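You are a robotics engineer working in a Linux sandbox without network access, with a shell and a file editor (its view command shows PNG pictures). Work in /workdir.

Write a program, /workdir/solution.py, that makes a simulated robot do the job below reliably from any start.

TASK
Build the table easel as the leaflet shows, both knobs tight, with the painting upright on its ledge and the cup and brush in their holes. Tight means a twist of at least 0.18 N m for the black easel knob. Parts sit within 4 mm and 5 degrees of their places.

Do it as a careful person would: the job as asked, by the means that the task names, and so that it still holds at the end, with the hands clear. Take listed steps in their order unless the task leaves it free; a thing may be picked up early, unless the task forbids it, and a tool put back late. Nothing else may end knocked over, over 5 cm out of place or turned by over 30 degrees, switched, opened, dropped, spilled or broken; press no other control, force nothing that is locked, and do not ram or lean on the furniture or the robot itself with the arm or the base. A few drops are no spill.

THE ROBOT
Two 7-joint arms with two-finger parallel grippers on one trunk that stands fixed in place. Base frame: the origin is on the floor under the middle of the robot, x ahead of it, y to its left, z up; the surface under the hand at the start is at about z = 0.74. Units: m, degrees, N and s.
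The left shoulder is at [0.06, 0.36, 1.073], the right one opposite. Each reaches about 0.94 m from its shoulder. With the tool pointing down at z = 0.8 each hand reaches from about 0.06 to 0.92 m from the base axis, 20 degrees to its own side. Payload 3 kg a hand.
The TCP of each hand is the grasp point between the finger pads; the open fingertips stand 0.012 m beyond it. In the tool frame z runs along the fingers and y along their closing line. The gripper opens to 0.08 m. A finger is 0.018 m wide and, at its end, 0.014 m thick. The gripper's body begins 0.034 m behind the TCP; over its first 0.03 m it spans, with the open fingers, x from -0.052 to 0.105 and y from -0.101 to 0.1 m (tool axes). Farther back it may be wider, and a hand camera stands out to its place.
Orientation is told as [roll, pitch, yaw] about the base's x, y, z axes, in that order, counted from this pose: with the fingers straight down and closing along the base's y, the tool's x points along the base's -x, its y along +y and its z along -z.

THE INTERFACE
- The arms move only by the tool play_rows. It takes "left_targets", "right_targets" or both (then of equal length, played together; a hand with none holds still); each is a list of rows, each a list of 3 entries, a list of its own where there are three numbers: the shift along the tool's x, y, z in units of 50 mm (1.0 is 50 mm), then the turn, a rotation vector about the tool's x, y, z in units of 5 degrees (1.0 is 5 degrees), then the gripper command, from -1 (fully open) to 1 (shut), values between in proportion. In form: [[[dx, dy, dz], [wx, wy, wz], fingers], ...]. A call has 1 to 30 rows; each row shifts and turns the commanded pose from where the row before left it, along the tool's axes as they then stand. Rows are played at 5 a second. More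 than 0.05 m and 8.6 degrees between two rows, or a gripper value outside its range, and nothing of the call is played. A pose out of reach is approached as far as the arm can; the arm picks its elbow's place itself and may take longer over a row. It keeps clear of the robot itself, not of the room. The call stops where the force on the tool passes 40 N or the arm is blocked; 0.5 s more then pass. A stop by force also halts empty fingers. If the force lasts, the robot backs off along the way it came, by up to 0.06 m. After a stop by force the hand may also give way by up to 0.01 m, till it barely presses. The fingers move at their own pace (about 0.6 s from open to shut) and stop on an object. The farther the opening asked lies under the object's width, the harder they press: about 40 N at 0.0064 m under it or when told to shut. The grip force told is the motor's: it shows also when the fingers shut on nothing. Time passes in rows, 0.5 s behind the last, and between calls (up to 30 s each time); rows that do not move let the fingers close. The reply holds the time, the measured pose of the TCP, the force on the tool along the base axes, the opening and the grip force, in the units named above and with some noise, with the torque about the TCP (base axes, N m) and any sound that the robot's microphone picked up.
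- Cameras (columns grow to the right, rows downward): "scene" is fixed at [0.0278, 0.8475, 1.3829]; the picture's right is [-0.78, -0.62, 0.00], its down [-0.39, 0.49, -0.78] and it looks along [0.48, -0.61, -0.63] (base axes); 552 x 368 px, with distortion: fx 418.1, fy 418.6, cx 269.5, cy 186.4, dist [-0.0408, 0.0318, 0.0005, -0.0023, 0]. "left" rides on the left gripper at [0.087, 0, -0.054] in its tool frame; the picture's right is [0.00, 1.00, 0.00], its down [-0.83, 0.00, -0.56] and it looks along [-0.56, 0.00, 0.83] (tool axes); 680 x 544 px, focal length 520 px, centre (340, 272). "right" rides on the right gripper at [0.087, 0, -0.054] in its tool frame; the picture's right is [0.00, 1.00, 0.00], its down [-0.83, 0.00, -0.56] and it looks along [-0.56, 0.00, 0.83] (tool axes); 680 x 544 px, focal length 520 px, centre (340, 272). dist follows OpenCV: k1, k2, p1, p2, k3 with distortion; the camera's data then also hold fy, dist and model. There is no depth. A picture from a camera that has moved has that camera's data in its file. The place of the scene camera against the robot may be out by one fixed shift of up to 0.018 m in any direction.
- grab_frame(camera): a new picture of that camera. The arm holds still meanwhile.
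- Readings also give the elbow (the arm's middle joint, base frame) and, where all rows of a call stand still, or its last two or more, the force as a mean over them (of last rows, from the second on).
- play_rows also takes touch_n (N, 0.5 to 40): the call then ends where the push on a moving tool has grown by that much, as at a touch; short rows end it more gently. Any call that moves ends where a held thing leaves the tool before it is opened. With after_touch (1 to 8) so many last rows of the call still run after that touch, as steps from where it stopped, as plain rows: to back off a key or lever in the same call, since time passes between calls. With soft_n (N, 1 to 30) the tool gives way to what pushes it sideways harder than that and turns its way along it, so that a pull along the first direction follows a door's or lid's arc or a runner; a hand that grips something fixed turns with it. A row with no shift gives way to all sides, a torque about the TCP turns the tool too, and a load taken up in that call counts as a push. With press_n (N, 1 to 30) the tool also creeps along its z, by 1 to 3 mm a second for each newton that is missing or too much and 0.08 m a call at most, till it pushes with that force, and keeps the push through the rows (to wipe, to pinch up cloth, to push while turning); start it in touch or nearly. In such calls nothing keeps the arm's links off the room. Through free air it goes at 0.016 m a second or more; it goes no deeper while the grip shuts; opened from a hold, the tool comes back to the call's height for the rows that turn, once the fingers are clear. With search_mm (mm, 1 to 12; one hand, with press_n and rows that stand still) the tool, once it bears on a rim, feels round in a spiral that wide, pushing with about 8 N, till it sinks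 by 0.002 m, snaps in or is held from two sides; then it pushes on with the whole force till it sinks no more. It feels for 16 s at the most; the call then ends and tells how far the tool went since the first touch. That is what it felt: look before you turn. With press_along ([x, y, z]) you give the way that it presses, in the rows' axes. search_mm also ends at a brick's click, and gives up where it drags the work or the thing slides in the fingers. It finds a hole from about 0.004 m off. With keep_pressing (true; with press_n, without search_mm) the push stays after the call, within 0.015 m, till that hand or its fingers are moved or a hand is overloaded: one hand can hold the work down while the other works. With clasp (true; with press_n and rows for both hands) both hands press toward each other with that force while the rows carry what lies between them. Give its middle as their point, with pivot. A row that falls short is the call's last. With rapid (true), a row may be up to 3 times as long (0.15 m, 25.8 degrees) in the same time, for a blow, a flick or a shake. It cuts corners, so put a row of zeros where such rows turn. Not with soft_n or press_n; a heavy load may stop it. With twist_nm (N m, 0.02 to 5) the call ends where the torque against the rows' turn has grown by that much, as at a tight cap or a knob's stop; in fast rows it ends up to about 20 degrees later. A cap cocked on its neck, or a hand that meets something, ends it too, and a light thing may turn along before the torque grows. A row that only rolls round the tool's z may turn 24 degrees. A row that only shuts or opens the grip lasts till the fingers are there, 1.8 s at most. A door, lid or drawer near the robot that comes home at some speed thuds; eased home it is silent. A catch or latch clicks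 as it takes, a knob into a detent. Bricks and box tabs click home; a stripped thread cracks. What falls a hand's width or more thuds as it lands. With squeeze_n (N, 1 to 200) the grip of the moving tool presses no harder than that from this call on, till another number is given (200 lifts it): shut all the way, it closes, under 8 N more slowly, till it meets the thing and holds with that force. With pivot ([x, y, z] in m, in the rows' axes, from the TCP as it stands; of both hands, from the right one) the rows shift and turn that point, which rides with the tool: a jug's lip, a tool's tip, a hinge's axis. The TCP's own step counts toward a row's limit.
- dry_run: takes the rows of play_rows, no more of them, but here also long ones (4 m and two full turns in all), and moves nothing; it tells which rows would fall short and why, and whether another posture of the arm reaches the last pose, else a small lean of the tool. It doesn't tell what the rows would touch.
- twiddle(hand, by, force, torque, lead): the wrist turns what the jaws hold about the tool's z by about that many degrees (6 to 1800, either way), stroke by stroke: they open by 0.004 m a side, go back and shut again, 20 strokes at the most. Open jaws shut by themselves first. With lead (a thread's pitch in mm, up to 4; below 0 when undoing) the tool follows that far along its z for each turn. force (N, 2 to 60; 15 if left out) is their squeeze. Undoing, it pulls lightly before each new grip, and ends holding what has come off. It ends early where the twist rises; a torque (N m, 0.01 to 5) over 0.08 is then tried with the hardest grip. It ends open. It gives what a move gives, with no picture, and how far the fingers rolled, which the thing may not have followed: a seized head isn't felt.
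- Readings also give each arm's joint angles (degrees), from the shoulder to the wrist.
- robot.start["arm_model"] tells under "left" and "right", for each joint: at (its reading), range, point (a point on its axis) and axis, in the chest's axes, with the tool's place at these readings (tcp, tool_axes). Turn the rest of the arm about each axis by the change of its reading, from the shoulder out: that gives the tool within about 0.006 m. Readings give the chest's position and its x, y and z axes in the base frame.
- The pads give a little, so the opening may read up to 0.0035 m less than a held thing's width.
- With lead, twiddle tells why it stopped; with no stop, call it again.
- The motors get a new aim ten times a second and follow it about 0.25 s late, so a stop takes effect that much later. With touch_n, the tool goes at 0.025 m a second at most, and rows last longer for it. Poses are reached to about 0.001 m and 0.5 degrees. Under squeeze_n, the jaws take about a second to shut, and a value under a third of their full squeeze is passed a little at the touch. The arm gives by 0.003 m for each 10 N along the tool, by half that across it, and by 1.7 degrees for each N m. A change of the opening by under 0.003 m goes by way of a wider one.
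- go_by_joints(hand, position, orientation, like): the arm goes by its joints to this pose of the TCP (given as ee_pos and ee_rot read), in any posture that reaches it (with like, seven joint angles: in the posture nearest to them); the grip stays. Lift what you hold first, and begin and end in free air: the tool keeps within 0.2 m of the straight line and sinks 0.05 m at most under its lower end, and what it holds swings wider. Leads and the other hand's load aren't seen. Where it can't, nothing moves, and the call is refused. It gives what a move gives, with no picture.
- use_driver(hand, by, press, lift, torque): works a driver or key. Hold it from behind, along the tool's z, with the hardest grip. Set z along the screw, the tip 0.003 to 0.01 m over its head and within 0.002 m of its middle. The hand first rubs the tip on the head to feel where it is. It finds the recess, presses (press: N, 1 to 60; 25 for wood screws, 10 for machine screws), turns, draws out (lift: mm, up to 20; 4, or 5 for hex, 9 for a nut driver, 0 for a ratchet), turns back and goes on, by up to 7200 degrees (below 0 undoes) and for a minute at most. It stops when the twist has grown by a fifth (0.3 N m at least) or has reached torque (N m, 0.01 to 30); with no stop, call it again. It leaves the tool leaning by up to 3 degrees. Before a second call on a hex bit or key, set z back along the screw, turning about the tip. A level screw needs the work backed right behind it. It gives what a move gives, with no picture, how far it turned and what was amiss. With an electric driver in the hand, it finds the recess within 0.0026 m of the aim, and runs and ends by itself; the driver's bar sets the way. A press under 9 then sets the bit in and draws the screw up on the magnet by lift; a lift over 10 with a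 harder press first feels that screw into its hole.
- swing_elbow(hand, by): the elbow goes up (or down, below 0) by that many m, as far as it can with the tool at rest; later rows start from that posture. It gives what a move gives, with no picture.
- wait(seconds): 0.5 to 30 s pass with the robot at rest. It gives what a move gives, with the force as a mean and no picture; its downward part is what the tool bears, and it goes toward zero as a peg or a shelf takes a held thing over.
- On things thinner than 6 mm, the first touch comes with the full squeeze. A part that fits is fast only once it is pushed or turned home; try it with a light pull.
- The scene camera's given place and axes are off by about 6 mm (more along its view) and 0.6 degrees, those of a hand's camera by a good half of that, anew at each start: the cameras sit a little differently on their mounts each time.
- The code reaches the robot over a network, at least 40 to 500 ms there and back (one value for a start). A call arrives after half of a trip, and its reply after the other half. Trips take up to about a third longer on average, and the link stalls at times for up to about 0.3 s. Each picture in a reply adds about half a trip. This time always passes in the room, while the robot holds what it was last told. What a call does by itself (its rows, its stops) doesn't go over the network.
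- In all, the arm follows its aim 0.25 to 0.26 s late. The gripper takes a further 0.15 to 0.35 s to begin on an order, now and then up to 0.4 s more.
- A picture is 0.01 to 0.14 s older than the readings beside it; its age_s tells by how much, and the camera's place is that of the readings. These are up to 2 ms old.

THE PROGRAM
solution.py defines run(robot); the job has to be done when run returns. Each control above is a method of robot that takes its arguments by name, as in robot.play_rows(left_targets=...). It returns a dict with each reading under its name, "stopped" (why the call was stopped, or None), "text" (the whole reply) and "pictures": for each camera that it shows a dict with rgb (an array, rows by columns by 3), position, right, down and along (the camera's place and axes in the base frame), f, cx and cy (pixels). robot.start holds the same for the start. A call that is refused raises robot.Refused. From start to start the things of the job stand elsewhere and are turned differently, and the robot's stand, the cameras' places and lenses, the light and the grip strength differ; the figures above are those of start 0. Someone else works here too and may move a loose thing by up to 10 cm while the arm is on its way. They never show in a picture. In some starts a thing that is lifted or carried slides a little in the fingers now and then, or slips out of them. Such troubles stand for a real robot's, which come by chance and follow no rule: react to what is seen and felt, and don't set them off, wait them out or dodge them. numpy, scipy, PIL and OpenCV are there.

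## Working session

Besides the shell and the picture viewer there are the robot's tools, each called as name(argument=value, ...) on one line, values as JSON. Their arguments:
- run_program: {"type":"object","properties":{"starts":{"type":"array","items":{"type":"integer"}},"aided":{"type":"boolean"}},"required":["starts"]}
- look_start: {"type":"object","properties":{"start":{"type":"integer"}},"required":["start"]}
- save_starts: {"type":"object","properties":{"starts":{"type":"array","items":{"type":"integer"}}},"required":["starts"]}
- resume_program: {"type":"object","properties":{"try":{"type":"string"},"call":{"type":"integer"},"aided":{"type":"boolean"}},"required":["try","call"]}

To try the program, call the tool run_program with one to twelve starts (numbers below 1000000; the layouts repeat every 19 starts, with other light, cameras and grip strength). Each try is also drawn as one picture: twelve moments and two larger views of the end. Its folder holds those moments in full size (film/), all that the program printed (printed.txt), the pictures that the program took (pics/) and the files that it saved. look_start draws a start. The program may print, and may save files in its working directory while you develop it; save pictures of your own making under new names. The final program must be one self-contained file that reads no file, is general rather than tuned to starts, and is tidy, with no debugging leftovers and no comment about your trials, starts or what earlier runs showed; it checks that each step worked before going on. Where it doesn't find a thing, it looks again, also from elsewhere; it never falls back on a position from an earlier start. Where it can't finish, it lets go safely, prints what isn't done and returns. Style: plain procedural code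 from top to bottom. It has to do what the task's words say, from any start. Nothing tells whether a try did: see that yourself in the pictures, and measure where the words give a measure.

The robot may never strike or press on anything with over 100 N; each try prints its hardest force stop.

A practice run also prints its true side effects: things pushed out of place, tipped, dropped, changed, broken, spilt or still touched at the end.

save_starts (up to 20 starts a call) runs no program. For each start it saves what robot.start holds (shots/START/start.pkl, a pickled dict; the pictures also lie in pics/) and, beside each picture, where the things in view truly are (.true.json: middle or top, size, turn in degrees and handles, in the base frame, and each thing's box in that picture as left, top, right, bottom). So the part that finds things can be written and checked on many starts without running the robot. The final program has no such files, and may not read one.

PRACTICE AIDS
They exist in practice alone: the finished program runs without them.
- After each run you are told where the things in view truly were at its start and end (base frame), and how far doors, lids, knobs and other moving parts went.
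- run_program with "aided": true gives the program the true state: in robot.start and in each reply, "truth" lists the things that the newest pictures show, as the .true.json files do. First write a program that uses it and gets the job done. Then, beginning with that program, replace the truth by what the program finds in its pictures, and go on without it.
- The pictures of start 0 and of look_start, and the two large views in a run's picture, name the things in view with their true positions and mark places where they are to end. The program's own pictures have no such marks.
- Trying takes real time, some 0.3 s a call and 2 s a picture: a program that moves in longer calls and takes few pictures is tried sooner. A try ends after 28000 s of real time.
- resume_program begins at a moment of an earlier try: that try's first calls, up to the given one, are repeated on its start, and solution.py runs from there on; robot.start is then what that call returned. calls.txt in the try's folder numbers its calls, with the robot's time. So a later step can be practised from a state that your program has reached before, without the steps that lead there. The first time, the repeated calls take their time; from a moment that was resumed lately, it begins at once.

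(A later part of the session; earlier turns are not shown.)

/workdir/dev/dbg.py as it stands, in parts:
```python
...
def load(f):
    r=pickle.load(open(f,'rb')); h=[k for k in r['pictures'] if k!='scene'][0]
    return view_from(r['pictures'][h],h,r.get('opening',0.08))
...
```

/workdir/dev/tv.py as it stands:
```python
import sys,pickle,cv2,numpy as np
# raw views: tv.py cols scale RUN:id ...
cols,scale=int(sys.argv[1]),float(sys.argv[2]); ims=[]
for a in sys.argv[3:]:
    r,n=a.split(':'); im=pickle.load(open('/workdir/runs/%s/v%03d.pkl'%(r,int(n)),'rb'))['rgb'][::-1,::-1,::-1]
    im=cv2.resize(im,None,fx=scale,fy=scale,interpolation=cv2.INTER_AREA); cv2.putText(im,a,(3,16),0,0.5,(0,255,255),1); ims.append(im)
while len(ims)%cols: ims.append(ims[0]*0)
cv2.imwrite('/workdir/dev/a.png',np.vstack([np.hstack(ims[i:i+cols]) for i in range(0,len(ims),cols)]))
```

```bash
cd /workdir; awk '/done painting placed/{f=1} f' runs/050_start84/dev.txt | head -75 | cut -c1-200
```

```text
== call 1241 done painting placed t=2062 cpu=167 real=3476 rss=267
    view 166 53 doubt 2.02
    view 167 52 doubt 0.41
    look_at brush 0.90 [ 1.67 -1.15 -1.5  -0.28 -0.16  0.  ]
  plan 0.0 brush right [  0.   0. 124. 180.   0.   0.]  drop 0
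    last look 0.69 [-1.52 -0.15  0.83]
    pick brush width 8.1 [ 0.25  0.11  0.42  0.14  0.07 -0.1 ] dz 0.0 9.75 0.0
    ERR brush placed [-0.3  0.3 -0.3] [ 1. -0. -0.]
    view 170 10 doubt 2.76
    view 171 9 doubt 2.72
    view 172 8 doubt 2.72
    anchor 170 0.74 0.77 [ 0.55 -0.09 -0.45] [-0.59  1.62  0.47  0.53  0.08 -0.08]
    anchor 171 0.74 0.70 [ 0.55 -0.09 -0.45] [-0.53  0.91  0.78  0.23 -0.06 -0.09]
    anchor 172 0.74 0.72 [ 0.55 -0.09 -0.45] [ 0.02  0.77 -0.62  0.58  0.07  0.09]
    anchor 173 0.74 0.83 [ 0.55 -0.09 -0.45] [-0.64 -0.57  0.72  0.09 -0.05  0.2 ]
    load brush 0.86 [ 0.05 -1.01  0.47 -0.17 -0.18 -0.  ] 111 118 0 146
    ERR brush placed [ 0.9 -0.1 -1. ] [ 1.6 -0.2 -0. ]
    leans 11.9 11.9 11.9 11.9 6.4 -5.2 -8.1 -10.8
    touch [ -96.83  -60.52   23.59   -8.86    5.04 -104.76] F [-0.04 -0.4   1.3 ] T [-0.07  0.02 -0.  ] w8.1 STOP
    stood [ -94.    -64.68   12.69    0.04   -0.56 -104.64] F [-0.24  0.72  0.7 ] T [0.08 0.09 0.01] w8.2 
    pushed 5 [ -93.79  -64.58    4.39    0.24   -0.66 -104.54] F [-1.31  1.02  4.3 ] T [ 0.01  0.14 -0.01] w8.2 
    watch 0.42 174
brush placed: the base is not where it was
== call 1290 trouble t=2138 cpu=174 real=3544 rss=267
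    find base 0.33 [509.6  203.13 739.95  -0.01   0.02   0.63] [([0.509, 0.202, 0.753], 1.0, 0)] [175, 176, 177]
    RESYNC left 0.006020211566766313 0.4263171806547434
    swing 22 -> 5 [ 3.58  1.06  1.01 -0.06  0.25 -0.06]
    RESYNC right 0.005316627263441893 0.5221519137752352
    RESYNC right 0.011788989005103915 0.7526363723905257
    find base 0.39 [509.77 202.95 740.18   0.01   0.01   0.76] [([0.509, 0.202, 0.753], 1.0, 0)] [178, 179, 180, 181, 182, 183, 184, 185]
brush placed: the base is not to be found
== call 1332 trouble t=2198 cpu=178 real=3582 rss=267
    find base 0.31 [509.59 203.26 740.02  -0.01   0.02   0.67] [([0.509, 0.202, 0.753], 1.0, 0)] [186, 187, 188]
    RESYNC left 0.005505191867916722 0.5018383605786554
    swing 11 -> 4 [-0.12  4.39 -0.42 -0.33  0.05  0.19]
    RESYNC right 0.006366317616958694 0.4241816863799009
    find base 0.39 [509.86 203.   740.57  -0.     0.     0.71] [([0.509, 0.202, 0.753], 1.0, 0)] [189, 190, 191, 192, 193, 194, 195, 196]
brush placed: the base is not to be found
== call 1373 trouble t=2255 cpu=181 real=3617 rss=267
GAVE UP brush placed
    RESYNC left 0.005399830744424985 0.3221562356365401
    find base 0.33 [509.6  203.18 740.04   0.01   0.02   0.7 ] [([0.509, 0.202, 0.753], 1.0, 0)] [197, 198, 199]
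    find base 0.39 [509.8  203.05 740.58  -0.01  -0.01   0.69] [([0.509, 0.202, 0.753], 1.0, 0)] [200, 201, 202, 203, 204, 205, 206, 207]
cup placed: the base is not to be found
== call 1413 trouble t=2309 cpu=184 real=3649 rss=267
    RESYNC right 0.005142622229436208 0.28194837825917685
    find base 0.33 [509.79 203.02 740.17  -0.02   0.01   0.7 ] [([0.509, 0.202, 0.753], 1.0, 0)] [208, 209, 210]
    swing 20 -> 5 [-2.47  2.19 -0.33  0.14 -0.05 -0.06]
    RESYNC right 0.006491532946847086 0.24487766449526893
    RESYNC right 0.005612643949579747 0.5589366786803953
    find base 0.41 [509.77 203.24 740.43  -0.    -0.01   0.73] [([0.509, 0.202, 0.753], 1.0, 0)] [211, 212, 213, 214, 215, 216, 217, 218]
    view 219 53 doubt 1.17
    view 220 52 doubt 1.06
    look_at cup 0.93 [-1.17  0.37 -0.18  1.49  0.06 -0.01]
  plan 0.3 cup right [  0.   0.  32. 180.  20.   0.]  drop 0
    last look 0.86 [-0.34  0.35  0.41]
    pick cup width 39.1 [ 0.28  0.03  0.39 -0.02 -0.07  0.03] dz 0.0 9.75 0.0
    RESYNC right 0.005094670970241176 0.39442433304742025
    ERR cup placed [-0.  -0.6 -0.4] [0.8 1.2 0.4]
    view 223 15 doubt 2.08
    view 224 14 doubt 1.23
    view 225 13 doubt 1.05
    anchor 223 0.72 0.70 [ 0.54 -0.31  0.14] [ 0.16  0.19 -1.01  0.23 -0.09  0.02]
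    anchor 224 0.72 0.77 [ 0.54 -0.31  0.14] [-1.04 -0.34 -1.37 -0.03  0.21  0.05]
    anchor 225 0.72 0.69 [ 0.54 -0.31  0.14] [-0.55 -0.66 -2.37  0.01 -0.25  0.13]
    anchor 226 0.72 0.76 [ 0.54 -0.31  0.14] [-0.77 -0.45 -0.62  0.3  -0.07 -0.06]
    slide 0 0 0.71
    slide 0 0 0.70
    slide 0 0.008 0.43
    slide 7 0 0.71
    slide 7 0.008 0.48
    slide -7 0 0.70
    slide -7 0.008 0.37
    slide 14 0 0.64
    slide 14 0.008 0.52
```

```bash
cd /workdir; sed -n 55,76p src/20_kit.py; sed -n 1,30p src/20_kit.py | cut -c1-200; sed -n 75,153p src/50_find.py; grep -h -A2 "load ledge" runs/04[5-9]_start*/dev.txt runs/050*/dev.txt > /dev/null; for d in runs/04[5-9]_start* runs/050*; do awk '/load ledge/{f=1} /== call/{f=0} f&&/hop|home/{printf "%s z%s p%s %s | ", $1, ($1=="hop"? $7:$5), ($1=="hop"? $9:$7), ($NF=="STOP"?"S":"-")} END{print ""}' <(sed 's/\[/[ /g' $d/dev.txt | sed 's/hop \[ [^]]*\]/hop [0 0]/') | sed "s|^|${d#runs/} |"; done | cut -c1-170
```

```text
            "hover": (-12 * way if hover is None else np.array(hover)) * MM, "tips": frame(rotation=turn(X, tips))}


# The leaflet's steps, in their order.
PLACES = {
    "upright left": place(frame_mm(-85, 22, FOOT), MORTISE),
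    "upright right": place(frame_mm(85, 22, FOOT, turn(Z, 180)), MORTISE),
    "brace left": place(frame_mm(-85, 34.5, 26), 14, hover=(0, 5, 10)),
    "brace right": place(frame_mm(85, 34.5, 26), 14, hover=(0, 5, 10)),
    "peg left": place(frame_mm(-95, 22, PEG_LEVEL, turn(Y, 90)), 20, ["left"], X),
    "peg right": place(frame_mm(95, 22, PEG_LEVEL, turn(Y, -90)), 20, ["right"], -X),
    "ledge placed": place(frame_mm(0, 22, SHELF - 13), TOP - SHELF + 13, HANDS, drop=42, hover=(0, 0, 31), tips=3),
    "slat low": place(frame_mm(0, 22, SHELF), TOP - SHELF, HANDS, drop=42),
    "slat middle": place(frame_mm(0, 22, SHELF + 39), TOP - SHELF - 39, HANDS, drop=54),
    "slat high": place(frame_mm(0, 22, SHELF + 78), TOP - SHELF - 78, HANDS, drop=12),
    "rail placed": place(frame_mm(0, 22, TOP), 19, HANDS),
    "knob left": place(frame_mm(-87, 22, TOP + 12), 7, ["left"], hover=(0, 0, 18)),
    "knob right": place(frame_mm(87, 22, TOP + 12), 7, ["right"], hover=(0, 0, 18)),
    "painting placed": place(frame_mm(0, -14, SHELF - 2, turn(X, -4)), 11, way=unit(np.array([0, -2, -3])), hover=(0, 0, 12), tips=-5),
    "brush placed": place(frame_mm(-95, -62, 6), 20),
    "cup placed": place(frame_mm(80, -58, 16), 10),
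}

# ---------------------------------------------------------------- the kit
# Axes of every part as it sits in the easel: x to the right, y to the back, z up.

def tray(width, depth, holders):
    """An open tray; holders are (x, y, width, depth, height)."""
    x, y = width / 2, depth / 2
    rims = [box(-x, x, -y, 4 - y, 0, 10), box(-x, x, y - 4, y, 0, 10), box(-x, 4 - x, -y, y, 0, 10), box(x - 4, x, -y, y, 0, 10)]
    blocks = [box(u - w / 2, u + w / 2, v - d / 2, v + d / 2, 6, 6 + h) for u, v, w, d, h in holders]
    return shape([box(-x, x, -y, y, 0, 6)] + rims + blocks, spacing=5)


SHAPES = {
    "small_tray": tray(290, 330, [(x, y, 16, 16, 12) for x in (-85, -5) for y in (-5, 40, 85)] + [(x, 135, 14, 14, 20) for x in (-77, -13)]
                       + [(x, 20, 19, 38, 11) for x in (70, 115)] + [(100, 125, 17, 17, 20)] + [(x, -61, 14, 19, 3) for x in (-96, 6)]),
    "long_tray": tray(290, 280, [(0, y, 240, 8, 6) for y in (-55, 55)]),
    "leaflet": shape([box(-210, 210, 0, 30, -1, 0, sharp=False), prism([(0, 0), (200, 0), (165, 300)], 0, -210, 210)], spacing=8),
    "base": shape([box(-118, 118, -88, 88, 0, 26)],
                  lines=[edge for x in (-85, 85) for edge in rectangle(x, 22, 26, 20.8, 24.8) + rectangle(x, 57, 26, 11, 31)],
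                  rings=[((-95, -62, 26), Z, 4.35), ((80, -58, 26), Z, 20.8)], spacing=4),
    "upright": shape([box(-10, 4, -12, 12, 0, 198), box(4, 10, -12, 12, 0, 73), box(4, 10, -12, -3.65, 73, 198),
                      box(4, 10, 3.65, 12, 73, 198), cylinder(2.6, 198, 217, -2)],
                     rings=[((x, 0, 56), X, 3.4) for x in (-10, 10)], rods=[(199, 215, 2.6, 2.6, -2)], spacing=2.5),
    "brace": shape([prism([(0, 0), (45, 0), (45, 8), (11, 33), (0, 33)], 0, -5, 5), box(-5, 5, 7.5, 37.5, -14, 0)], spacing=1.5),
    "peg": shape([cylinder(7, -22, 0), cylinder(3, 0, 20)], rings=[((0, 0, -22), Z, 6.5), ((0, 0, 0), Z, 6.8), ((0, 0, 20), Z, 2.2)],
                 rods=[(-20, -1, 7, 7, 0), (1, 18.5, 3, 3, 0)]),
    "ledge": shape([box(-112, 112, -46, -13, 0, 13), box(-74, 74, -13, 13, 0, 13), box(-112, -96, -13, 13, 0, 13),
                    box(96, 112, -13, 13, 0, 13), box(-112, 112, 13, 21, 0, 34), box(-112, 112, -46, -40, 13, 21)], spacing=3),
    "slat": shape([box(-80, 80, -3, 3, 0, 39)], spacing=2.5),
    "rail": shape([box(-104, 104, -14, 14, 0, 12)], rings=[((x, 0, z), Z, 4) for x in (-87, 87) for z in (0, 12)], spacing=2.5),
    plan = colour_map(views, lying["colours"], floor + lying["level"] * np.ptp(corners[:, 2]))
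    rows, columns = np.nonzero(allowed)
    radius = int(np.linalg.norm((body - middle)[:, :2], axis=1).max() / CELL) + 7
    yaws = [0] if lying["turns"] == 0 else np.arange(0, 180, np.clip(200 / radius, 3, 12))
    top, left = max(0, rows.min() - 10), max(0, columns.min() - 10)
    plan = (plan * allowed)[top:rows.max() + 10, left:columns.max() + 10]
    best, best_yaw = np.full_like(plan, -1), np.zeros_like(plan)
    for yaw in yaws:
        inside = outline_mask(((body - middle) @ turn(Z, yaw).T)[:, 1::-1] / CELL, (2 * radius + 1,) * 2, (radius, radius))
        around = cv2.dilate(inside, cv2.getStructuringElement(cv2.MORPH_ELLIPSE, (11, 11))) - cv2.dilate(inside, np.ones((3, 3), np.uint8))
        score = cv2.filter2D(plan, -1, (inside / inside.sum() - 0.8 * around / around.sum()).astype(np.float32), borderType=cv2.BORDER_CONSTANT)
        best_yaw[score > best] = yaw
        best = np.maximum(best, score)
    found = []
    for _ in range(lying["tries"]):
        row, column = np.unravel_index(best.argmax(), best.shape)
        pose = frame((*MAP_CORNER + CELL * np.array([row + top, column + left]), floor), turn(Z, float(best_yaw[row, column])))
        for quarter in range(max(1, lying["turns"])):
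            found.append((best[row, column], pose @ frame(rotation=turn(Z, 360 * quarter / max(1, lying["turns"]))) @ frame(-middle, lying["rotation"])))
        cv2.circle(best, (int(column), int(row)), max(12, radius // 6), -1, -1)
    return found


def pivot_of(kind, pose):
    """The middle of a thing, with the axes turned about the vertical as the thing is."""
    flat = [axis for axis in pose[:3, :3].T if abs(axis[2]) < 0.75]
    extent = np.ptp(SHAPES[kind]["corners"] @ pose[:3, :3].T @ np.array(flat).T, axis=0)
    return frame(apply(pose, SHAPES[kind]["middle"]), turn(Z, yaw_of(flat[extent.argmax()])))


def refined(kind, pose, views, spread, others, play=False):
    move, quality = fit([(kind, pose)], views, pivot_of(kind, pose), spread, others, play=play)
    return move @ pose, quality


def free_cells(without, on_trays):
    """The table's cells that no known thing covers, other than the trays if it may be on them."""
    allowed = state["top"].copy()
    for kind, pose in parts_now(without):
        if not (on_trays and "tray" in kind):
            allowed[outline_mask(to_cells(apply(pose, SHAPES[kind]["corners"])), allowed.shape) > 0] = 0
    return allowed


def credit(name, pose):
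    """A match counts for less where the thing was already sought in vain."""
    middle = apply(pose, SHAPES[kind_of(name)]["middle"])
    return 0.85 ** sum(np.linalg.norm(middle - spot) < 0.015 for spot in state["tried"].get(name, []))


def flower_share(pose, views):
    """How much more paint the views show on the painting's front than on its back."""
    points = apply(pose, np.array([(x, 0, z) for x in np.linspace(-45, 45, 7) for z in np.linspace(30, 140, 7)]) * MM)
    balance = 0.0
    for view in views:
        pixels, local = project(view, points)
        pixels = pixels[in_picture(view, pixels, local)].astype(int)
        facing = unit(points.mean(0) - camera_of(view)[:3, 3]) @ pose[:3, 1]
        balance += facing * colour_shares(view)["paint"][pixels[:, 1], pixels[:, 0]].sum(dtype=float)
    return balance


def search(name, views, within=None):
    """Looks for a thing that lies about as usual, on the table or within an outline; returns its pose and how well it matches."""
    kind = kind_of(name)
    without = [name, *state["missing"]] + [part for part in state["poses"] if name == "base" and part in PLACES]
    others = [part for part in parts_now(without) if "tray" not in part[0]]
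    allowed = free_cells(without, RESTS[kind][0]["support"] > 0)
    if within is not None:
        allowed &= outline_mask(to_cells(within), allowed.shape)
    results = [(None, 0.0)]
    holder = [(0.5, state["poses"]["small_tray"] @ PAINTING_HOLDER @ frame(rotation=turn(Z, angle))) for angle in (0, 180) if kind == "painting"]
    for lying in RESTS[kind] if allowed.any() else []:
        spread = spread_of([3, 3, 4 if lying["support"] else 0.5], [*lying["loose"], 2.5])
        for score, pose in guesses(kind, lying, views, allowed) + holder:
            if score > 0.1 and inland(apply(pose, SHAPES[kind]["middle"])) > 0 and (kind != "painting" or flower_share(pose, views) >= 0):
                pose, quality = refined(kind, pose, views, spread, others)
                results.append((pose, quality * score ** 0.5 * credit(name, pose)))
    return max(results, key=lambda result: result[1])
045_start38 
045_start39 hop z207.48 p-2.42 S | hop z201.35 p-2.62 - | hop z194.52 p-2.32 - | home z68.57 p-0.22 S | 
045_start40 hop z208.18 p-2.59 S | hop z207.53 p-2.19 S | hop z207.66 p-2.29 S | hop z206.92 p-1.99 S | hop z207.33 p-2.29 S | hop z202.14 p-2.39 - | hop z201.14 p-2.49 S
045_start41 
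045_start42 hop z207.93 p-2.39 S | hop z207.73 p-2.39 S | hop z202.33 p-2.39 - | hop z195.33 p-2.39 - | home z69.09 p-0.09 S | 
045_start43 hop z207.04 p-2.25 S | hop z201.79 p-2.25 - | hop z194.6 p-2.65 - | home z67.42 p-0.05 - | 
045_start44 hop z204.3 p-2.31 S | hop z195.36 p-2.41 - | home z192.75 p-0.01 S | 
045_start45 hop z202.16 p-2.55 - | hop z193.55 p-2.25 - | home z69.23 p-0.15 S | 
045_start46 hop z208.7 p-2.18 S | hop z208.89 p-2.38 S | hop z208.69 p-2.38 S | hop z201.99 p-2.38 - | hop z195.09 p-2.38 - | home z68.29 p0.12 S | 
045_start47 hop z201.21 p-2.44 - | hop z194.11 p-2.44 - | home z68.39 p0.06 S | 
045_start48 hop z209.33 p-2.23 S | hop z209.3 p-2.43 S | hop z208.11 p-2.53 S | hop z208.45 p-2.43 S | hop z207.91 p-2.23 S | hop z208.35 p-2.43 S | hop z208.15 p-2.43 S 
045_start49 hop z201.31 p-2.43 - | hop z194.81 p-2.43 - | home z68.56 p-0.03 S | 
046_start50 hop z208.96 p-2.43 S | hop z203.11 p-2.43 - | hop z193.44 p-2.23 - | home z68.9 p-0.13 S | 
046_start51 hop z202.32 p-2.4 - | hop z195.02 p-2.4 - | home z68.53 p0. S | 
046_start52 hop z208.57 p-2.6 S | hop z202.09 p-2.5 - | hop z194.54 p-2.6 - | home z68.58 p-0.1 S | 
046_start53 hop z207.86 p-2.06 S | hop z201.41 p-2.46 - | hop z195.81 p-2.46 - | home z68.9 p-0.06 S | 
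046_start54 hop z207.76 p-2.14 S | hop z207.76 p-2.24 S | hop z202.16 p-2.34 - | hop z194.86 p-2.34 - | home z69.18 p-0.24 S | 
046_start55 hop z201.68 p-2.47 - | hop z194.68 p-2.47 - | home z67.97 p0.13 S | 
046_start56 hop z201.75 p-2.58 - | hop z201. p-2.58 S | hop z201.01 p-2.18 S | hop z200.33 p-2.58 S | hop z200.65 p-2.58 S | hop z200.67 p-2.28 S | hop z200.49 p-2.38 S |
046_start57 hop z203.48 p-2.62 - | hop z195.23 p-2.52 - | home z69.17 p-0.12 S | 
046_start58 hop z207.7 p-1.87 S | hop z209.48 p-2.37 S | hop z208.18 p-2.27 S | hop z209.18 p-2.37 S | hop z208.08 p-2.27 S | hop z200.68 p-2.37 - | hop z194.68 p-2.37 - 
046_start59 hop z208.14 p-2.39 S | hop z208.34 p-2.49 S | hop z202.04 p-2.49 - | hop z193.94 p-2.49 - | home z68.67 p0.01 S | 
046_start60 hop z201.92 p-2.54 - | hop z195.57 p-2.34 - | home z68.94 p-0.14 S | 
046_start61 hop z202.29 p-2.39 - | hop z194.48 p-2.28 - | home z69.07 p-0.09 S | 
047_start0 
048_start38 
048_start40 
048_start43 
048_start46 
048_start49 
048_start52 
049_start0 hop z201.68 p-2.17 - | hop z201.56 p-2.67 S | hop z202.18 p-2.17 S | hop z201.49 p-2.57 S | hop z201.56 p-2.67 S | hop z194.59 p-2.47 - | home z69.1 p0.03 S | 
049_start1 
049_start10 hop z202. p-2.33 - | hop z195.27 p-2.53 - | home z68.95 p-0.13 S | 
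049_start12 
049_start13 
049_start15 
049_start16 hop z202.44 p-2.33 - | hop z201.32 p-2.73 S | hop z201.79 p-2.33 S | hop z201.59 p-2.33 S | hop z201.49 p-2.53 S | hop z194.48 p-2.33 - | home z68.62 p0.17 S 
049_start18 hop z208.08 p-2.01 S | hop z208.12 p-2.21 S | hop z207.95 p-2.61 S | hop z207.52 p-2.01 S | hop z207.56 p-2.31 S | hop z207.61 p-2.31 S | hop z207.51 p-2.41 S
049_start3 hop z208.32 p-2.22 S | hop z208.45 p-2.52 S | hop z201.95 p-2.22 - | hop z194.27 p-2.42 - | home z68.8 p0.08 S | 
049_start5 hop z202.24 p-2.36 - | hop z202.21 p-2.36 S | hop z202.11 p-2.46 S | hop z201.94 p-2.56 S | hop z202.47 p-2.36 S | hop z193.87 p-2.36 - | home z69.4 p-0.06 S |
049_start7 hop z208.34 p-2.29 S | hop z208.19 p-2.29 S | hop z207.87 p-2.19 S | hop z207.97 p-2.29 S | hop z207.79 p-2.29 S | hop z202.39 p-2.29 - | hop z194.38 p-2.59 - 
049_start9 hop z201.44 p-2.66 - | hop z202.15 p-2.56 S | hop z194.97 p-2.36 - | home z69.16 p-0.16 S | 
050_start76 hop z202.21 p-2.55 - | hop z195.29 p-2.44 - | home z68.96 p-0.05 S | 
050_start77 hop z201.29 p-2.62 - | hop z195.24 p-2.22 - | home z69.52 p-0.02 S | 
050_start78 hop z201.89 p-2.08 - | hop z195.2 p-2.38 - | home z69.01 p0.22 S | 
050_start79 hop z208.57 p-2.33 S | hop z208.87 p-2.43 S | hop z208.37 p-2.33 S | hop z201.67 p-2.33 - | hop z194.82 p-2.43 - | home z69.13 p-0.03 S | 
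050_start83 hop z209.16 p-2.49 S | hop z208.79 p-2.39 S | hop z208.61 p-2.49 S | hop z208.69 p-2.49 S | hop z208.81 p-2.49 S | hop z208.79 p-2.39 S | hop z208.61 p-2.49 S
050_start84 hop z201.59 p-2.4 - | hop z193.39 p-2.4 - | home z68.98 p0. S | 
050_start85 hop z202.62 p-2.36 - | hop z201.35 p-2.26 S | hop z202.39 p-2.36 S | hop z200.9 p-2.26 S | hop z200.55 p-2.76 S | hop z200.59 p-2.66 S | hop z201.37 p-2.36 S 
050_start86 hop z202.46 p-2.51 - | hop z195.66 p-2.51 - | home z70.07 p-0.11 S | 
050_start88 hop z201.78 p-2.13 - | hop z194.88 p-2.83 - | home z68.04 p-0.03 - | 
050_start89 hop z207.84 p-2.31 S | hop z201.64 p-2.41 - | hop z200.09 p-2.21 S | hop z200.26 p-2.51 S | hop z200.44 p-2.41 S | hop z200.79 p-2.41 S | hop z200.49 p-2.41 S
050_start91 hop z209.39 p-2.49 S | hop z209.39 p-2.79 S | hop z208.85 p-2.39 S | hop z201.95 p-2.39 - | hop z194.65 p-2.39 - | home z69.58 p0.11 S | 
050_start94 hop z201.92 p-2.53 - | hop z196.25 p-2.43 S | home z195.8 p-0.13 S | sed: can't read runs/047_start0/dev.txt: No such file or directory
```

```bash
cd /workdir/dev; export OMP_NUM_THREADS=1 OPENBLAS_NUM_THREADS=1; python3 tv.py 3 0.7 050_start84:174 050_start84:175 050_start84:176 050_start94:95 050_start94:96 050_start94:97; ls a.png
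```

```text
a.png
```

View /workdir/dev/a.png

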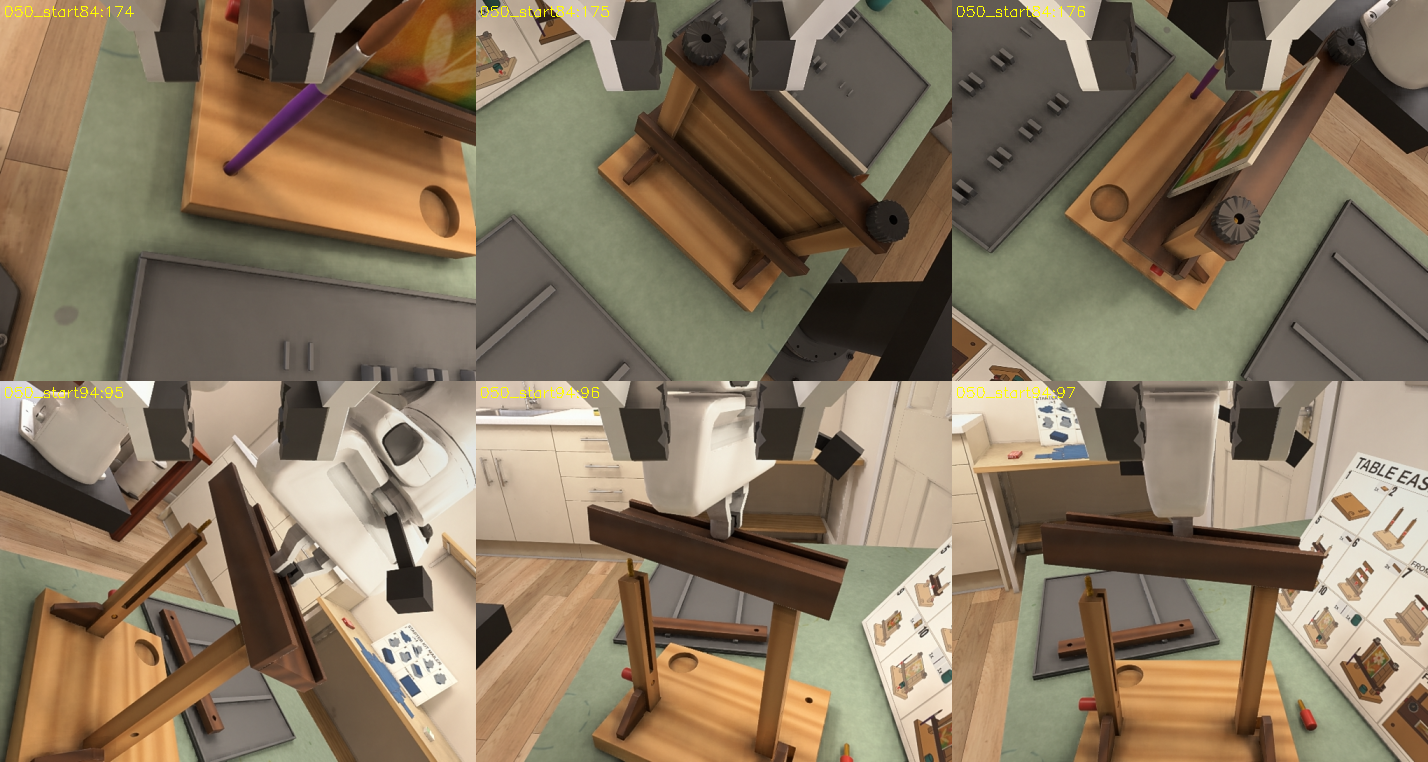

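```bash
cd /workdir; for d in runs/04[5-9]_start* runs/050*; do [ -f $d/dev.txt ] && awk '/load ledge/{f=1} /== call/{f=0} f&&/hop|home/{if($1=="home"){printf "home %s\n",$5}else{printf "%s%s ", substr($7,2,4), ($NF=="STOP"?"S":"")}}' <(sed 's/\[/[ /g' $d/dev.txt | sed 's/hop \[ [^]]*\]/hop [0 0]/') | sed "s|^|${d#runs/} |"; done | cut -c1-250 | awk 'NF>8'; grep -A30 "load ledge" runs/045_start44/dev.txt | cut -c1-150 | head -40
```

```text
045_start40 08.1S 07.5S 07.6S 06.9S 07.3S 02.1 01.1S 01.2S 94.5 home 68.44
045_start48 09.3S 09.3S 08.1S 08.4S 07.9S 08.3S 08.1S 07.6S 07.8S 08.1S 08.2S 07.7S 08.2S 03.1S 99.5S 94.4 home 68.67
046_start56 01.7 01.S 01.0S 00.3S 00.6S 00.6S 00.4S 00.2S 00.2S 94.2 home 68.7
046_start58 07.7S 09.4S 08.1S 09.1S 08.0S 00.6 94.6 home 69.18
049_start0 01.6 01.5S 02.1S 01.4S 01.5S 94.5 home 69.1
049_start16 02.4 01.3S 01.7S 01.5S 01.4S 94.4 home 68.62
049_start18 08.0S 08.1S 07.9S 07.5S 07.5S 07.6S 07.5S 01.9 95.0 home 69.34
049_start5 02.2 02.2S 02.1S 01.9S 02.4S 93.8 home 69.4
049_start7 08.3S 08.1S 07.8S 07.9S 07.7S 02.3 94.3 home 68.71
050_start83 09.1S 08.7S 08.6S 08.6S 08.8S 08.7S 08.6S 01.4 95.1 home 69.56
050_start85 02.6 01.3S 02.3S 00.9S 00.5S 00.5S 01.3S 01.1S 01.1S 94.5 home 69.87
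050_start89 07.8S 01.6 00.0S 00.2S 00.4S 00.7S 00.4S 00.5S 00.7S 00.4S 00.9S 00.5S 00.4S 99.9S 00.3S 00.5S 94.8 home 68.36
    load ledge 0.94 [-1.53  1.21  3.21  3.67 -0.01 -0.07] 421 499 384 77
    ERR ledge placed [0.9 0.7 1.2] [0.3 1.  0.5] [1.2 0.3 0.5]
    hop [0. 0.] [ -1.56  21.79 204.3   -0.15  -2.31  -0.44] F [-0.51 -0.28 -1.5 ] T [-0.06  0.01  0.02] w5.5 STOP
    hop [0. 0.] [ -0.1   22.12 195.36   0.05  -2.41  -0.45] F [-0.  -0.1  0.5] T [-0.01  0.14 -0.02] w5.5 
    slide [ -0.41  22.82 193.55  -0.25   0.09  -0.24] F [0.91 0.26 0.3 ] T [-0.03  0.   -0.01] w5.5 STOP
    slide [ -0.82  21.54 192.95  -0.25  -0.01  -0.24] F [ 0.02  0.5  -0.5 ] T [ 0.05 -0.02  0.  ] w5.5 STOP
    slide [ -0.53  21.43 192.75  -0.25  -0.01  -0.24] F [-0.4  -0.08  0.4 ] T [-0.   -0.01 -0.04] w5.5 STOP
    home [ -0.53  21.43 192.75  -0.25  -0.01  -0.24] F [-0.4  -0.08  0.4 ] T [-0.   -0.01 -0.04] w5.5 STOP
ledge placed: the left hand was stopped on its way
== call 579 trouble t=960 cpu=125 real=872 rss=259
    watch 0.38 114
ledge placed: the base is not where it was
== call 587 trouble t=977 cpu=127 real=886 rss=259
    find base 0.36 [496.48 131.06 740.44   0.01   0.   -87.66] [([0.495, 0.131, 0.753], -87.0, 0)]
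    RESYNC right 0.005752390807307737 0.4357093860108207
    find base 0.44 [496.39 130.27 740.2   -0.02   0.03 -87.45] [([0.495, 0.131, 0.753], -87.0, 0)]
    watch 0.39 126
ledge placed: the base is not where it was
== call 632 trouble t=1046 cpu=132 real=943 rss=259
    find base 0.38 [496.65 130.8  740.33   0.02  -0.01 -87.5 ] [([0.495, 0.131, 0.753], -87.0, 0)]
    find base 0.45 [496.67 130.25 739.86  -0.01   0.02 -87.59] [([0.495, 0.131, 0.753], -87.0, 0)]
    watch 0.38 138
ledge placed: the base is not where it was
== call 677 trouble t=1116 cpu=137 real=996 rss=259
    find base 0.35 [496.85 131.24 740.27   0.03   0.   -87.53] [([0.495, 0.131, 0.753], -87.0, 0)]
    find base 0.45 [496.64 130.04 740.18  -0.01   0.01 -87.51] [([0.495, 0.131, 0.753], -87.0, 0)]
    watch 0.38 150
ledge placed: the base is not where it was
== call 722 trouble t=1185 cpu=141 real=1043 rss=259
Not done: ledge placed, slat low, slat middle, slat high, rail placed, knob left, peg left, peg right, knob right, painting placed, brush placed, cup 
```

```bash
cd /workdir; for s in 78 83 94; do echo "## $s"; grep -n -i "force" runs/050_start$s/log.txt | grep -v "touch\|twiddle" | cut -c1-220; done; awk '/done painting placed/{f=1} f' runs/050_start78/dev.txt | grep -v "anchor\|  view\|RESYNC" | head -48 | cut -c1-170
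```

```text
## 78
## 83
1683:1007 play_rows {'right_targets': 1} -> stopped in row 1 (right hand): the force on the tool passed its limit at 40 N (the readings are from after the stop); the commanded pose is now the measured one
## 94
922:572 play_rows {'left_targets': 16} -> stopped in row 16 (left hand): the force on the tool passed its limit at 40 N (the readings are from after the stop); the commanded pose is now the measured one
932:578 play_rows {'left_targets': 16} -> stopped in row 16 (left hand): the force on the tool passed its limit at 44 N (the readings are from after the stop); the commanded pose is now the measured one
== call 1200 done painting placed t=2082 cpu=166 real=3449 rss=238
    look_at brush 0.89 [-0.37  0.03 -0.7  -0.07 -0.26  0.  ]
  plan 0.0 brush right [  0.   0. 124. 180.   0. 180.]  drop 0
    last look 0.72 [-0.29  1.67  0.81]
    pick brush width 7.8 [-0.44  0.    0.22 -0.18 -0.22 -0.  ] dz 0.0 9.75 0.0
    ERR brush placed [-1.  -0.3 -0.7] [-1.   0.6  0. ]
    load brush 0.83 [-0.05  0.31  0.31 -0.24 -0.12 -0.  ] 143 1 131 147
    ERR brush placed [-1.2 -0.2 -1.9] [-0.5  0.9  0. ]
    leans 11.9 11.9 11.9 11.9 3.5 -6.5 -9.0 -10.8
    touch [-97.08 -59.06  24.83   9.08  -2.53  59.65] F [1.36 0.52 0.4 ] T [-0.01  0.01  0.02] w7.8 STOP
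    stood [-94.35 -63.2   15.31   0.08   0.07  59.47] F [-1.54 -0.73 -0.3 ] T [-0.02  0.17  0.01] w7.8 
    pushed 5 [-94.3  -62.64   4.61  -0.02  -0.03  59.47] F [-0.87 -1.58  4.9 ] T [-0.09  0.16  0.03] w7.8 
    TRUE brush placed [-5.89 -1.03  0.  ] yaw 45.0 tilt 4 base err [ 0.32  0.7  -0.37]
    seat 5.8 mm 3.6 deg 0.82 0.80 [-0.52 -0.16 -1.58 -2.84 -2.26  0.05]
    swing 46 -> 3 [ 1.28  0.21  2.15  0.15  0.09 -0.09]
    swing 23 -> 5 [ 2.92 -0.53  3.1  -0.22  0.2   0.23]
    TRUE brush placed [-5.89 -1.03  0.  ] yaw 45.0 tilt 4 base err [-0.2  2.   0. ]
    seat 6.0 mm 4.1 deg 0.81 0.81 [ 0.01 -0.55 -1.6  -3.15 -2.64  0.07]
brush placed: the brush does not sit in its place
== call 1262 trouble t=2186 cpu=176 real=3544 rss=238
    swing 45 -> 5 [-2.37  0.97  2.42  0.07 -0.34  0.1 ]
    look_at brush placed astray 0.93 [ 0.31 -0.   -0.02 -0.08  0.03 -0.01]
  plan 2.0 brush placed astray right [  0.   0. 124. 180.   0.   0.]  drop 0
    last look 0.70 [-0.15 -1.94  1.28]
    pick brush placed astray width 7.9 [-0.58  0.08 -0.17 -0.14 -0.08  0.02] dz 0.0 9.75 0.0
    ERR brush placed [ 0.4  0.8 -1.1] [-0.2  2.   0. ]
    load brush placed astray 0.84 [ 2.8   0.35 -0.32  0.16 -1.01  0.  ] 147 49 45 144
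    ERR brush placed [-0.8  0.2 -0.8] [-0.1  0.7  0. ]
    leans 11.9 11.9 11.9 10.5 -6.3 -8.1 -8.4 -8.9
    touch [ -92.79  -59.65   24.96    0.03    9.9  -134.79] F [-1.3  -0.02 -0.1 ] T [-0.    0.02 -0.01] w7.9 STOP
    stood [ -96.87  -63.57   11.61   -0.27   -0.3  -134.69] F [0.2  1.12 0.2 ] T [0.04 0.   0.01] w7.9 
    pushed 5 [ -96.7   -63.46    4.92   -0.17   -0.4  -134.69] F [-0.38 -0.24  4.3 ] T [-0.03  0.05  0.  ] w7.9 
    TRUE brush placed [ 3.42 -4.23  0.  ] yaw -1.0 tilt 5 base err [-0.44  1.14 -0.05]
    seat 5.8 mm 5.7 deg 0.63 0.76 [ 1.48 -2.58 -0.87 -5.65  0.2  -0.03]
    swing 14 -> 5 [ 0.01 -0.77  3.09  0.27  0.13 -0.24]
    swing 53 -> 4 [-0.27  0.29 -0.22  0.14 -0.05  0.06]
    TRUE brush placed [ 3.42 -4.23  0.  ] yaw -1.0 tilt 5 base err [-0.09  1.62 -0.25]
    seat 6.8 mm 5.6 deg 0.78 0.76 [ 0.53 -1.96 -1.12 -5.59  0.2  -0.01]
brush placed: the brush does not sit in its place
== call 1328 trouble t=2293 cpu=187 real=3628 rss=238
    swing 20 -> 5 [-0.49  0.68 -0.95 -0.03 -0.    0.23]
    look_at brush placed astray 0.95 [ 0.59  0.45  0.27  0.1  -0.11  0.01]
  plan 2.8 brush placed astray left [ 11.85   0.    85.   180.   -45.   180.  ]  drop 0
    last look 0.94 [ 0.85  1.6  -0.12]
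    pick brush placed astray width 8.3 [-0.34 -0.27  0.28  0.07 -0.06 -0.16] dz 0.0 6.75 3.0
    ERR brush placed [ 0.7 -0.7 -1.8] [-0.6  0.8  0. ]
    slide 0 0 0.25
    load brush placed astray 0.25 [-0.16 -0.61 -0.2  -0.22  0.31 -0.39] 34
```

```bash
cd /workdir; awk '/done painting placed/{f=1} f' runs/050_start91/dev.txt | grep -v "anchor\|  view\|RESYNC" | head -22 | cut -c1-170; echo; awk '/done painting placed/{f=1} f' runs/050_start83/dev.txt | grep -v "anchor\|  view\|RESYNC" | head -16 | cut -c1-170; echo; grep -B8 "fell short" runs/050_start76/dev.txt | cut -c1-170; echo; for k in slat rail; do for d in runs/04[5-9]_start* runs/050*; do [ -f $d/dev.txt ] && awk -v k="load $k" '$0~k{f=1} /== call/{f=0} f&&/hop|home|pushed/{if($1=="home"){printf "home %s\n",$5}else if($1=="pushed"){printf "PUSH%s %s\n",$2,$6}else{printf "%s%s ", substr($7,2,4), ($NF=="STOP"?"S":"")}}' <(sed 's/\[/[ /g' $d/dev.txt | sed 's/hop \[ [^]]*\]/hop [0 0]/') | sed "s|^|${d#runs/} $k |"; done; done > /tmp/hops.txt; wc -l /tmp/hops.txt; grep -c "S home" /tmp/hops.txt; grep "S home\|PUSH" /tmp/hops.txt | cut -c1-150 | head -40
```

```text
== call 1154 done painting placed t=2055 cpu=182 real=3600 rss=261
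    swing 13 -> 4 [ 0.96 -0.96 -0.45  0.21  0.13  0.13]
    look_at brush 0.89 [ 0.87 -0.84 -1.01  0.27  0.17  0.  ]
  plan 0.1 brush right [  0.   0. 124. 180.  12.   0.]  drop 0
    last look 0.63 [-0.67  1.5   0.82]
    pick brush width 7.9 [-0.31 -0.41  0.29 -0.23  0.1  -0.3 ] dz 0.0 9.75 0.0
    ERR brush placed [ 0.1  0.3 -0.5] [ 3.4 -0.4 -0. ]
    load brush 0.83 [ 0.48 -1.26  0.48 -0.09 -0.29  0.02] 152 134 146 148
    ERR brush placed [ 0.8  0.3 -1. ] [ 2.6  0.1 -0. ]
    leans 11.8 11.7 11.6 11.6 -6.0 -8.5 -422.0 -422.1
    touch [-97.52 -61.73  21.73  -9.89   2.38 -75.  ] F [ 0.29  0.48 -0.6 ] T [-0.   -0.06 -0.01] w7.9 
    stood [-93.06 -63.1   12.91   0.31  -0.2  -74.62] F [-2.5  -0.31  0.5 ] T [-0.05  0.3  -0.02] w8.0 
    pushed 5 [-93.89 -62.67   4.71   0.31  -0.1  -74.62] F [-2.01 -0.61  4.8 ] T [-0.06  0.18  0.  ] w7.9 
    TRUE brush placed [ 2.07 -3.43 -0.  ] yaw 75.0 tilt 3 base err [ 2.03  0.04 -0.07]
    seat 5.8 mm 3.2 deg 0.74 0.73 [ 0.96 -0.65 -1.55  0.04  3.19  0.  ]
    TRUE brush placed [ 2.07 -3.43 -0.  ] yaw 75.0 tilt 3 base err [ 2.32 -0.52 -0.29]
    seat 5.3 mm 3.0 deg 0.75 0.75 [ 0.75 -0.79 -2.12  0.34  2.95  0.01]
brush placed: the brush does not sit in its place
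== call 1218 trouble t=2166 cpu=193 real=3693 rss=261
    look_at brush placed astray 0.92 [-1.2  -0.37  1.35 -0.09  0.13  0.01]
  plan 1.9 brush placed astray left [  0.   0. 124. 180.   0.   0.]  drop 0
    last look 0.72 [-1.62 -0.99  0.89]

== call 1257 done painting placed t=2111 cpu=188 real=3485 rss=247
    swing 10 -> 4 [ 0.88  0.48 -1.77  0.23 -0.18 -0.08]
    look_at brush 0.89 [-2.2   3.31 -0.89 -0.17  0.09  0.  ]
  plan 0.0 brush right [  0.   0. 124. 180.   0. 180.]  drop 0
    last look 0.71 [-0.02  1.52  1.09]
    pick brush width 7.9 [-0.18  0.09  0.2   0.12  0.22 -0.  ] dz 0.0 9.75 0.0
    ERR brush placed [ 0.2 -0.3 -1.5] [ 0.1 -0.9  0. ]
    load brush 0.90 [ 0.23  0.04  0.29  0.02 -0.43  0.  ] 153 153 128 144
    ERR brush placed [-0.  -0.5 -1.9] [-0.1 -1.2  0. ]
    leans 11.9 11.9 11.9 11.9 4.2 -8.5 -9.5 -422.1
    touch [-92.93 -59.57  24.07  -2.93  -9.33  60.32] F [-0.37  0.33 -0.5 ] T [-0.02  0.   -0.02] w7.9 STOP
    stood [-98.03 -64.38  10.21   0.47   0.17  60.39] F [ 1.4  -0.02  0.3 ] T [ 0.   -0.09  0.02] w7.9 
    pushed 5 [-97.92 -64.39   4.11   0.47   0.27  60.49] F [ 1.22 -1.01  4.9 ] T [-0.08 -0.14  0.01] w7.9 
    swing 13 -> 4 [-0.33  0.35  1.45  0.13 -0.27 -0.12]
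    TRUE brush placed [-1.19 -4.87 -0.  ] yaw 45.0 tilt 3 base err [-0.89 -1.16  0.05]
    seat 6.5 mm 3.6 deg 0.77 0.77 [-1.71  1.51 -2.13  0.96 -3.52 -0.05]

    seat 3.7 mm 2.3 deg 0.95 0.95 [-1.37 -0.02 -1.79 -0.93 -2.1   0.04]
== call 844 done rail placed t=1516 cpu=133 real=2404 rss=269
    view 135 40 doubt 0.83
    view 136 39 doubt 0.72
    look_at knob 2 0.94 [-0.04 -0.63  0.   -1.42  0.46 -0.01]
  plan 2.5 knob 2 left [  0.   0.  15. 180.   0. 180.]  drop 0
    swing 19 -> 5 [ 1.04 -0.18  1.37 -0.07 -0.35 -0.2 ]
    last look 0.81 [ 0.41 -0.33  0.51]
knob left: the left arm fell short

160 /tmp/hops.txt
0
045_start45 rail PUSH5 210.82
045_start45 rail PUSH5 210.72
045_start45 rail PUSH8 210.72
045_start45 rail PUSH11 210.72
```

```bash
cd /workdir; grep -n '"brush"' -A2 src/20_kit.py | head -5 | cut -c1-220; for d in runs/04[4-9]_start* runs/050*; do [ -f $d/dev.txt ] && grep "TRUE brush" $d/dev.txt | uniq -w 45 | sed "s|^ *TRUE brush placed|${d#runs/}|; s/base err.*//" ; done; python3 - <<'E'
import json
for c in ('scene','left','right'):
    d=json.load(open(f'/workdir/start0/pics/000_{c}.json'))
    print({k:(v if len(str(v))<300 else '...') for k,v in d.items()})
    break
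E
ls start0 start0/pics
```

```text
36:    "brush": shape([cylinder(4, 0, 105.5), solid([(*point, z) for point in circle(4, 12) for z in (105.5, 137)] + [(0, 0, 154)])],
37-                   rings=[((0, 0, z), Z, r) for z, r in ((0, 3), (105.5, 4), (128.5, 4))], rods=[(1, 136, 4, 4, 0), (139, 152, 3.8, 0.8, 0)]),
38-}
044_start22 [ 0.06  0.59 -0.  ] yaw -56.0 tilt 0 
044_start25 [ 0.57 -1.14 -0.  ] yaw 75.0 tilt 0 
044_start30 [-0. -1. -0.] yaw 75.0 tilt 0 
044_start31 [-1.64 -4.27 -0.  ] yaw -41.0 tilt 3 
044_start34 [ 1.1   0.46 -0.  ] yaw 15.0 tilt 0 
045_start40 [-1.58 -4.46 -0.  ] yaw 45.0 tilt 3 
045_start40 [-1.01 -0.38 -0.  ] yaw 31.0 tilt 0 
045_start42 [ 1.12 -0.31 -0.  ] yaw 46.0 tilt 0 
045_start43 [ 0.81 -1.22 -0.  ] yaw 46.0 tilt 0 
045_start46 [-0.76  0.11  0.  ] yaw -45.0 tilt 0 
045_start47 [-0.09  1.48 -0.  ] yaw 75.0 tilt 0 
045_start48 [ 1.62 -0.2  -0.  ] yaw 75.0 tilt 0 
045_start49 [ 1. -1. -0.] yaw 75.0 tilt 0 
046_start50 [ 0.24 -3.83 -0.  ] yaw -30.0 tilt 2 
046_start51 [ 0.67  0.27 -0.  ] yaw -30.0 tilt 0 
046_start52 [-1.25 -0.68 -0.  ] yaw 45.0 tilt 0 
046_start53 [-0.11  1.18 -0.  ] yaw -107.0 tilt 0 
046_start54 [ 1.89  3.21 -0.  ] yaw -22.0 tilt 2 
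046_start55 [ 0.61 -0.21 -0.  ] yaw 44.0 tilt 0 
046_start56 [-0.8  -0.68 -0.  ] yaw 60.0 tilt 0 
046_start57 [ 0.88 -1.37 -0.  ] yaw 0.0 tilt 0 
046_start59 [-1.08  1.4   0.  ] yaw 45.0 tilt 0 
046_start60 [ 1.23 -0.06 -0.  ] yaw 46.0 tilt 0 
046_start61 [ 0.06  0.33 -0.  ] yaw 45.0 tilt 0 
049_start0 [ 0.9  -0.37 -0.  ] yaw -15.0 tilt 0 
049_start10 [-1.02 -2.88 -0.  ] yaw 75.0 tilt 3 
049_start16 [ 0.75 -0.75 -0.  ] yaw -39.0 tilt 0 
049_start3 [ 0.24  0.02 -0.  ] yaw -55.0 tilt 0 
049_start5 [ 1.55 -0.38  0.  ] yaw 45.0 tilt 0 
049_start7 [ 1.58  3.92 -0.  ] yaw -147.0 tilt 4 
049_start9 [-0.92  0.16 -0.  ] yaw 133.0 tilt 0 
050_start76 [-0.09  0.65 -0.  ] yaw -1.0 tilt 0 
050_start77 [ 0.9  -0.37 -0.  ] yaw 44.0 tilt 0 
050_start78 [-5.89 -1.03  0.  ] yaw 45.0 tilt 4 
050_start78 [ 3.42 -4.23  0.  ] yaw -1.0 tilt 5 
050_start78 [-4.33  4.12  0.  ] yaw 75.0 tilt 5 
050_start79 [-0.04 -0.41 -0.  ] yaw 17.0 tilt 0 
050_start83 [-1.19 -4.87 -0.  ] yaw 45.0 tilt 3 
050_start83 [-0.76  0.11 -0.  ] yaw -15.0 tilt 0 
050_start85 [ 1.01  1.3  -0.  ] yaw 75.0 tilt 0 
050_start86 [-2.02 -2.79 -0.  ] yaw 75.0 tilt 3 
050_start88 [-0.9  -2.16 -0.  ] yaw -30.0 tilt 2 
050_start89 [-1.63  3.79  0.  ] yaw 61.0 tilt 3 
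050_start91 [ 2.07 -3.43 -0.  ] yaw 75.0 tilt 3 
050_start91 [-0.11  1.18 -0.  ] yaw 45.0 tilt 0 
{'position': [0.0278, 0.8475, 1.3829], 'right': [-0.7839, -0.6209, 0.0], 'down': [-0.3907, 0.4931, -0.7773], 'along': [0.4827, -0.6093, -0.6291], 'f': 418.1, 'cx': 269.5, 'cy': 186.4, 'fy': 418.6, 'dist': [-0.0408, 0.0318, 0.0005, -0.0023, 0], 'model': 'radial', 'age_s': 0.015}
start0:
pics

start0/pics:
000_left.json
000_left.png
000_right.json
000_right.png
000_scene.json
000_scene.png
```

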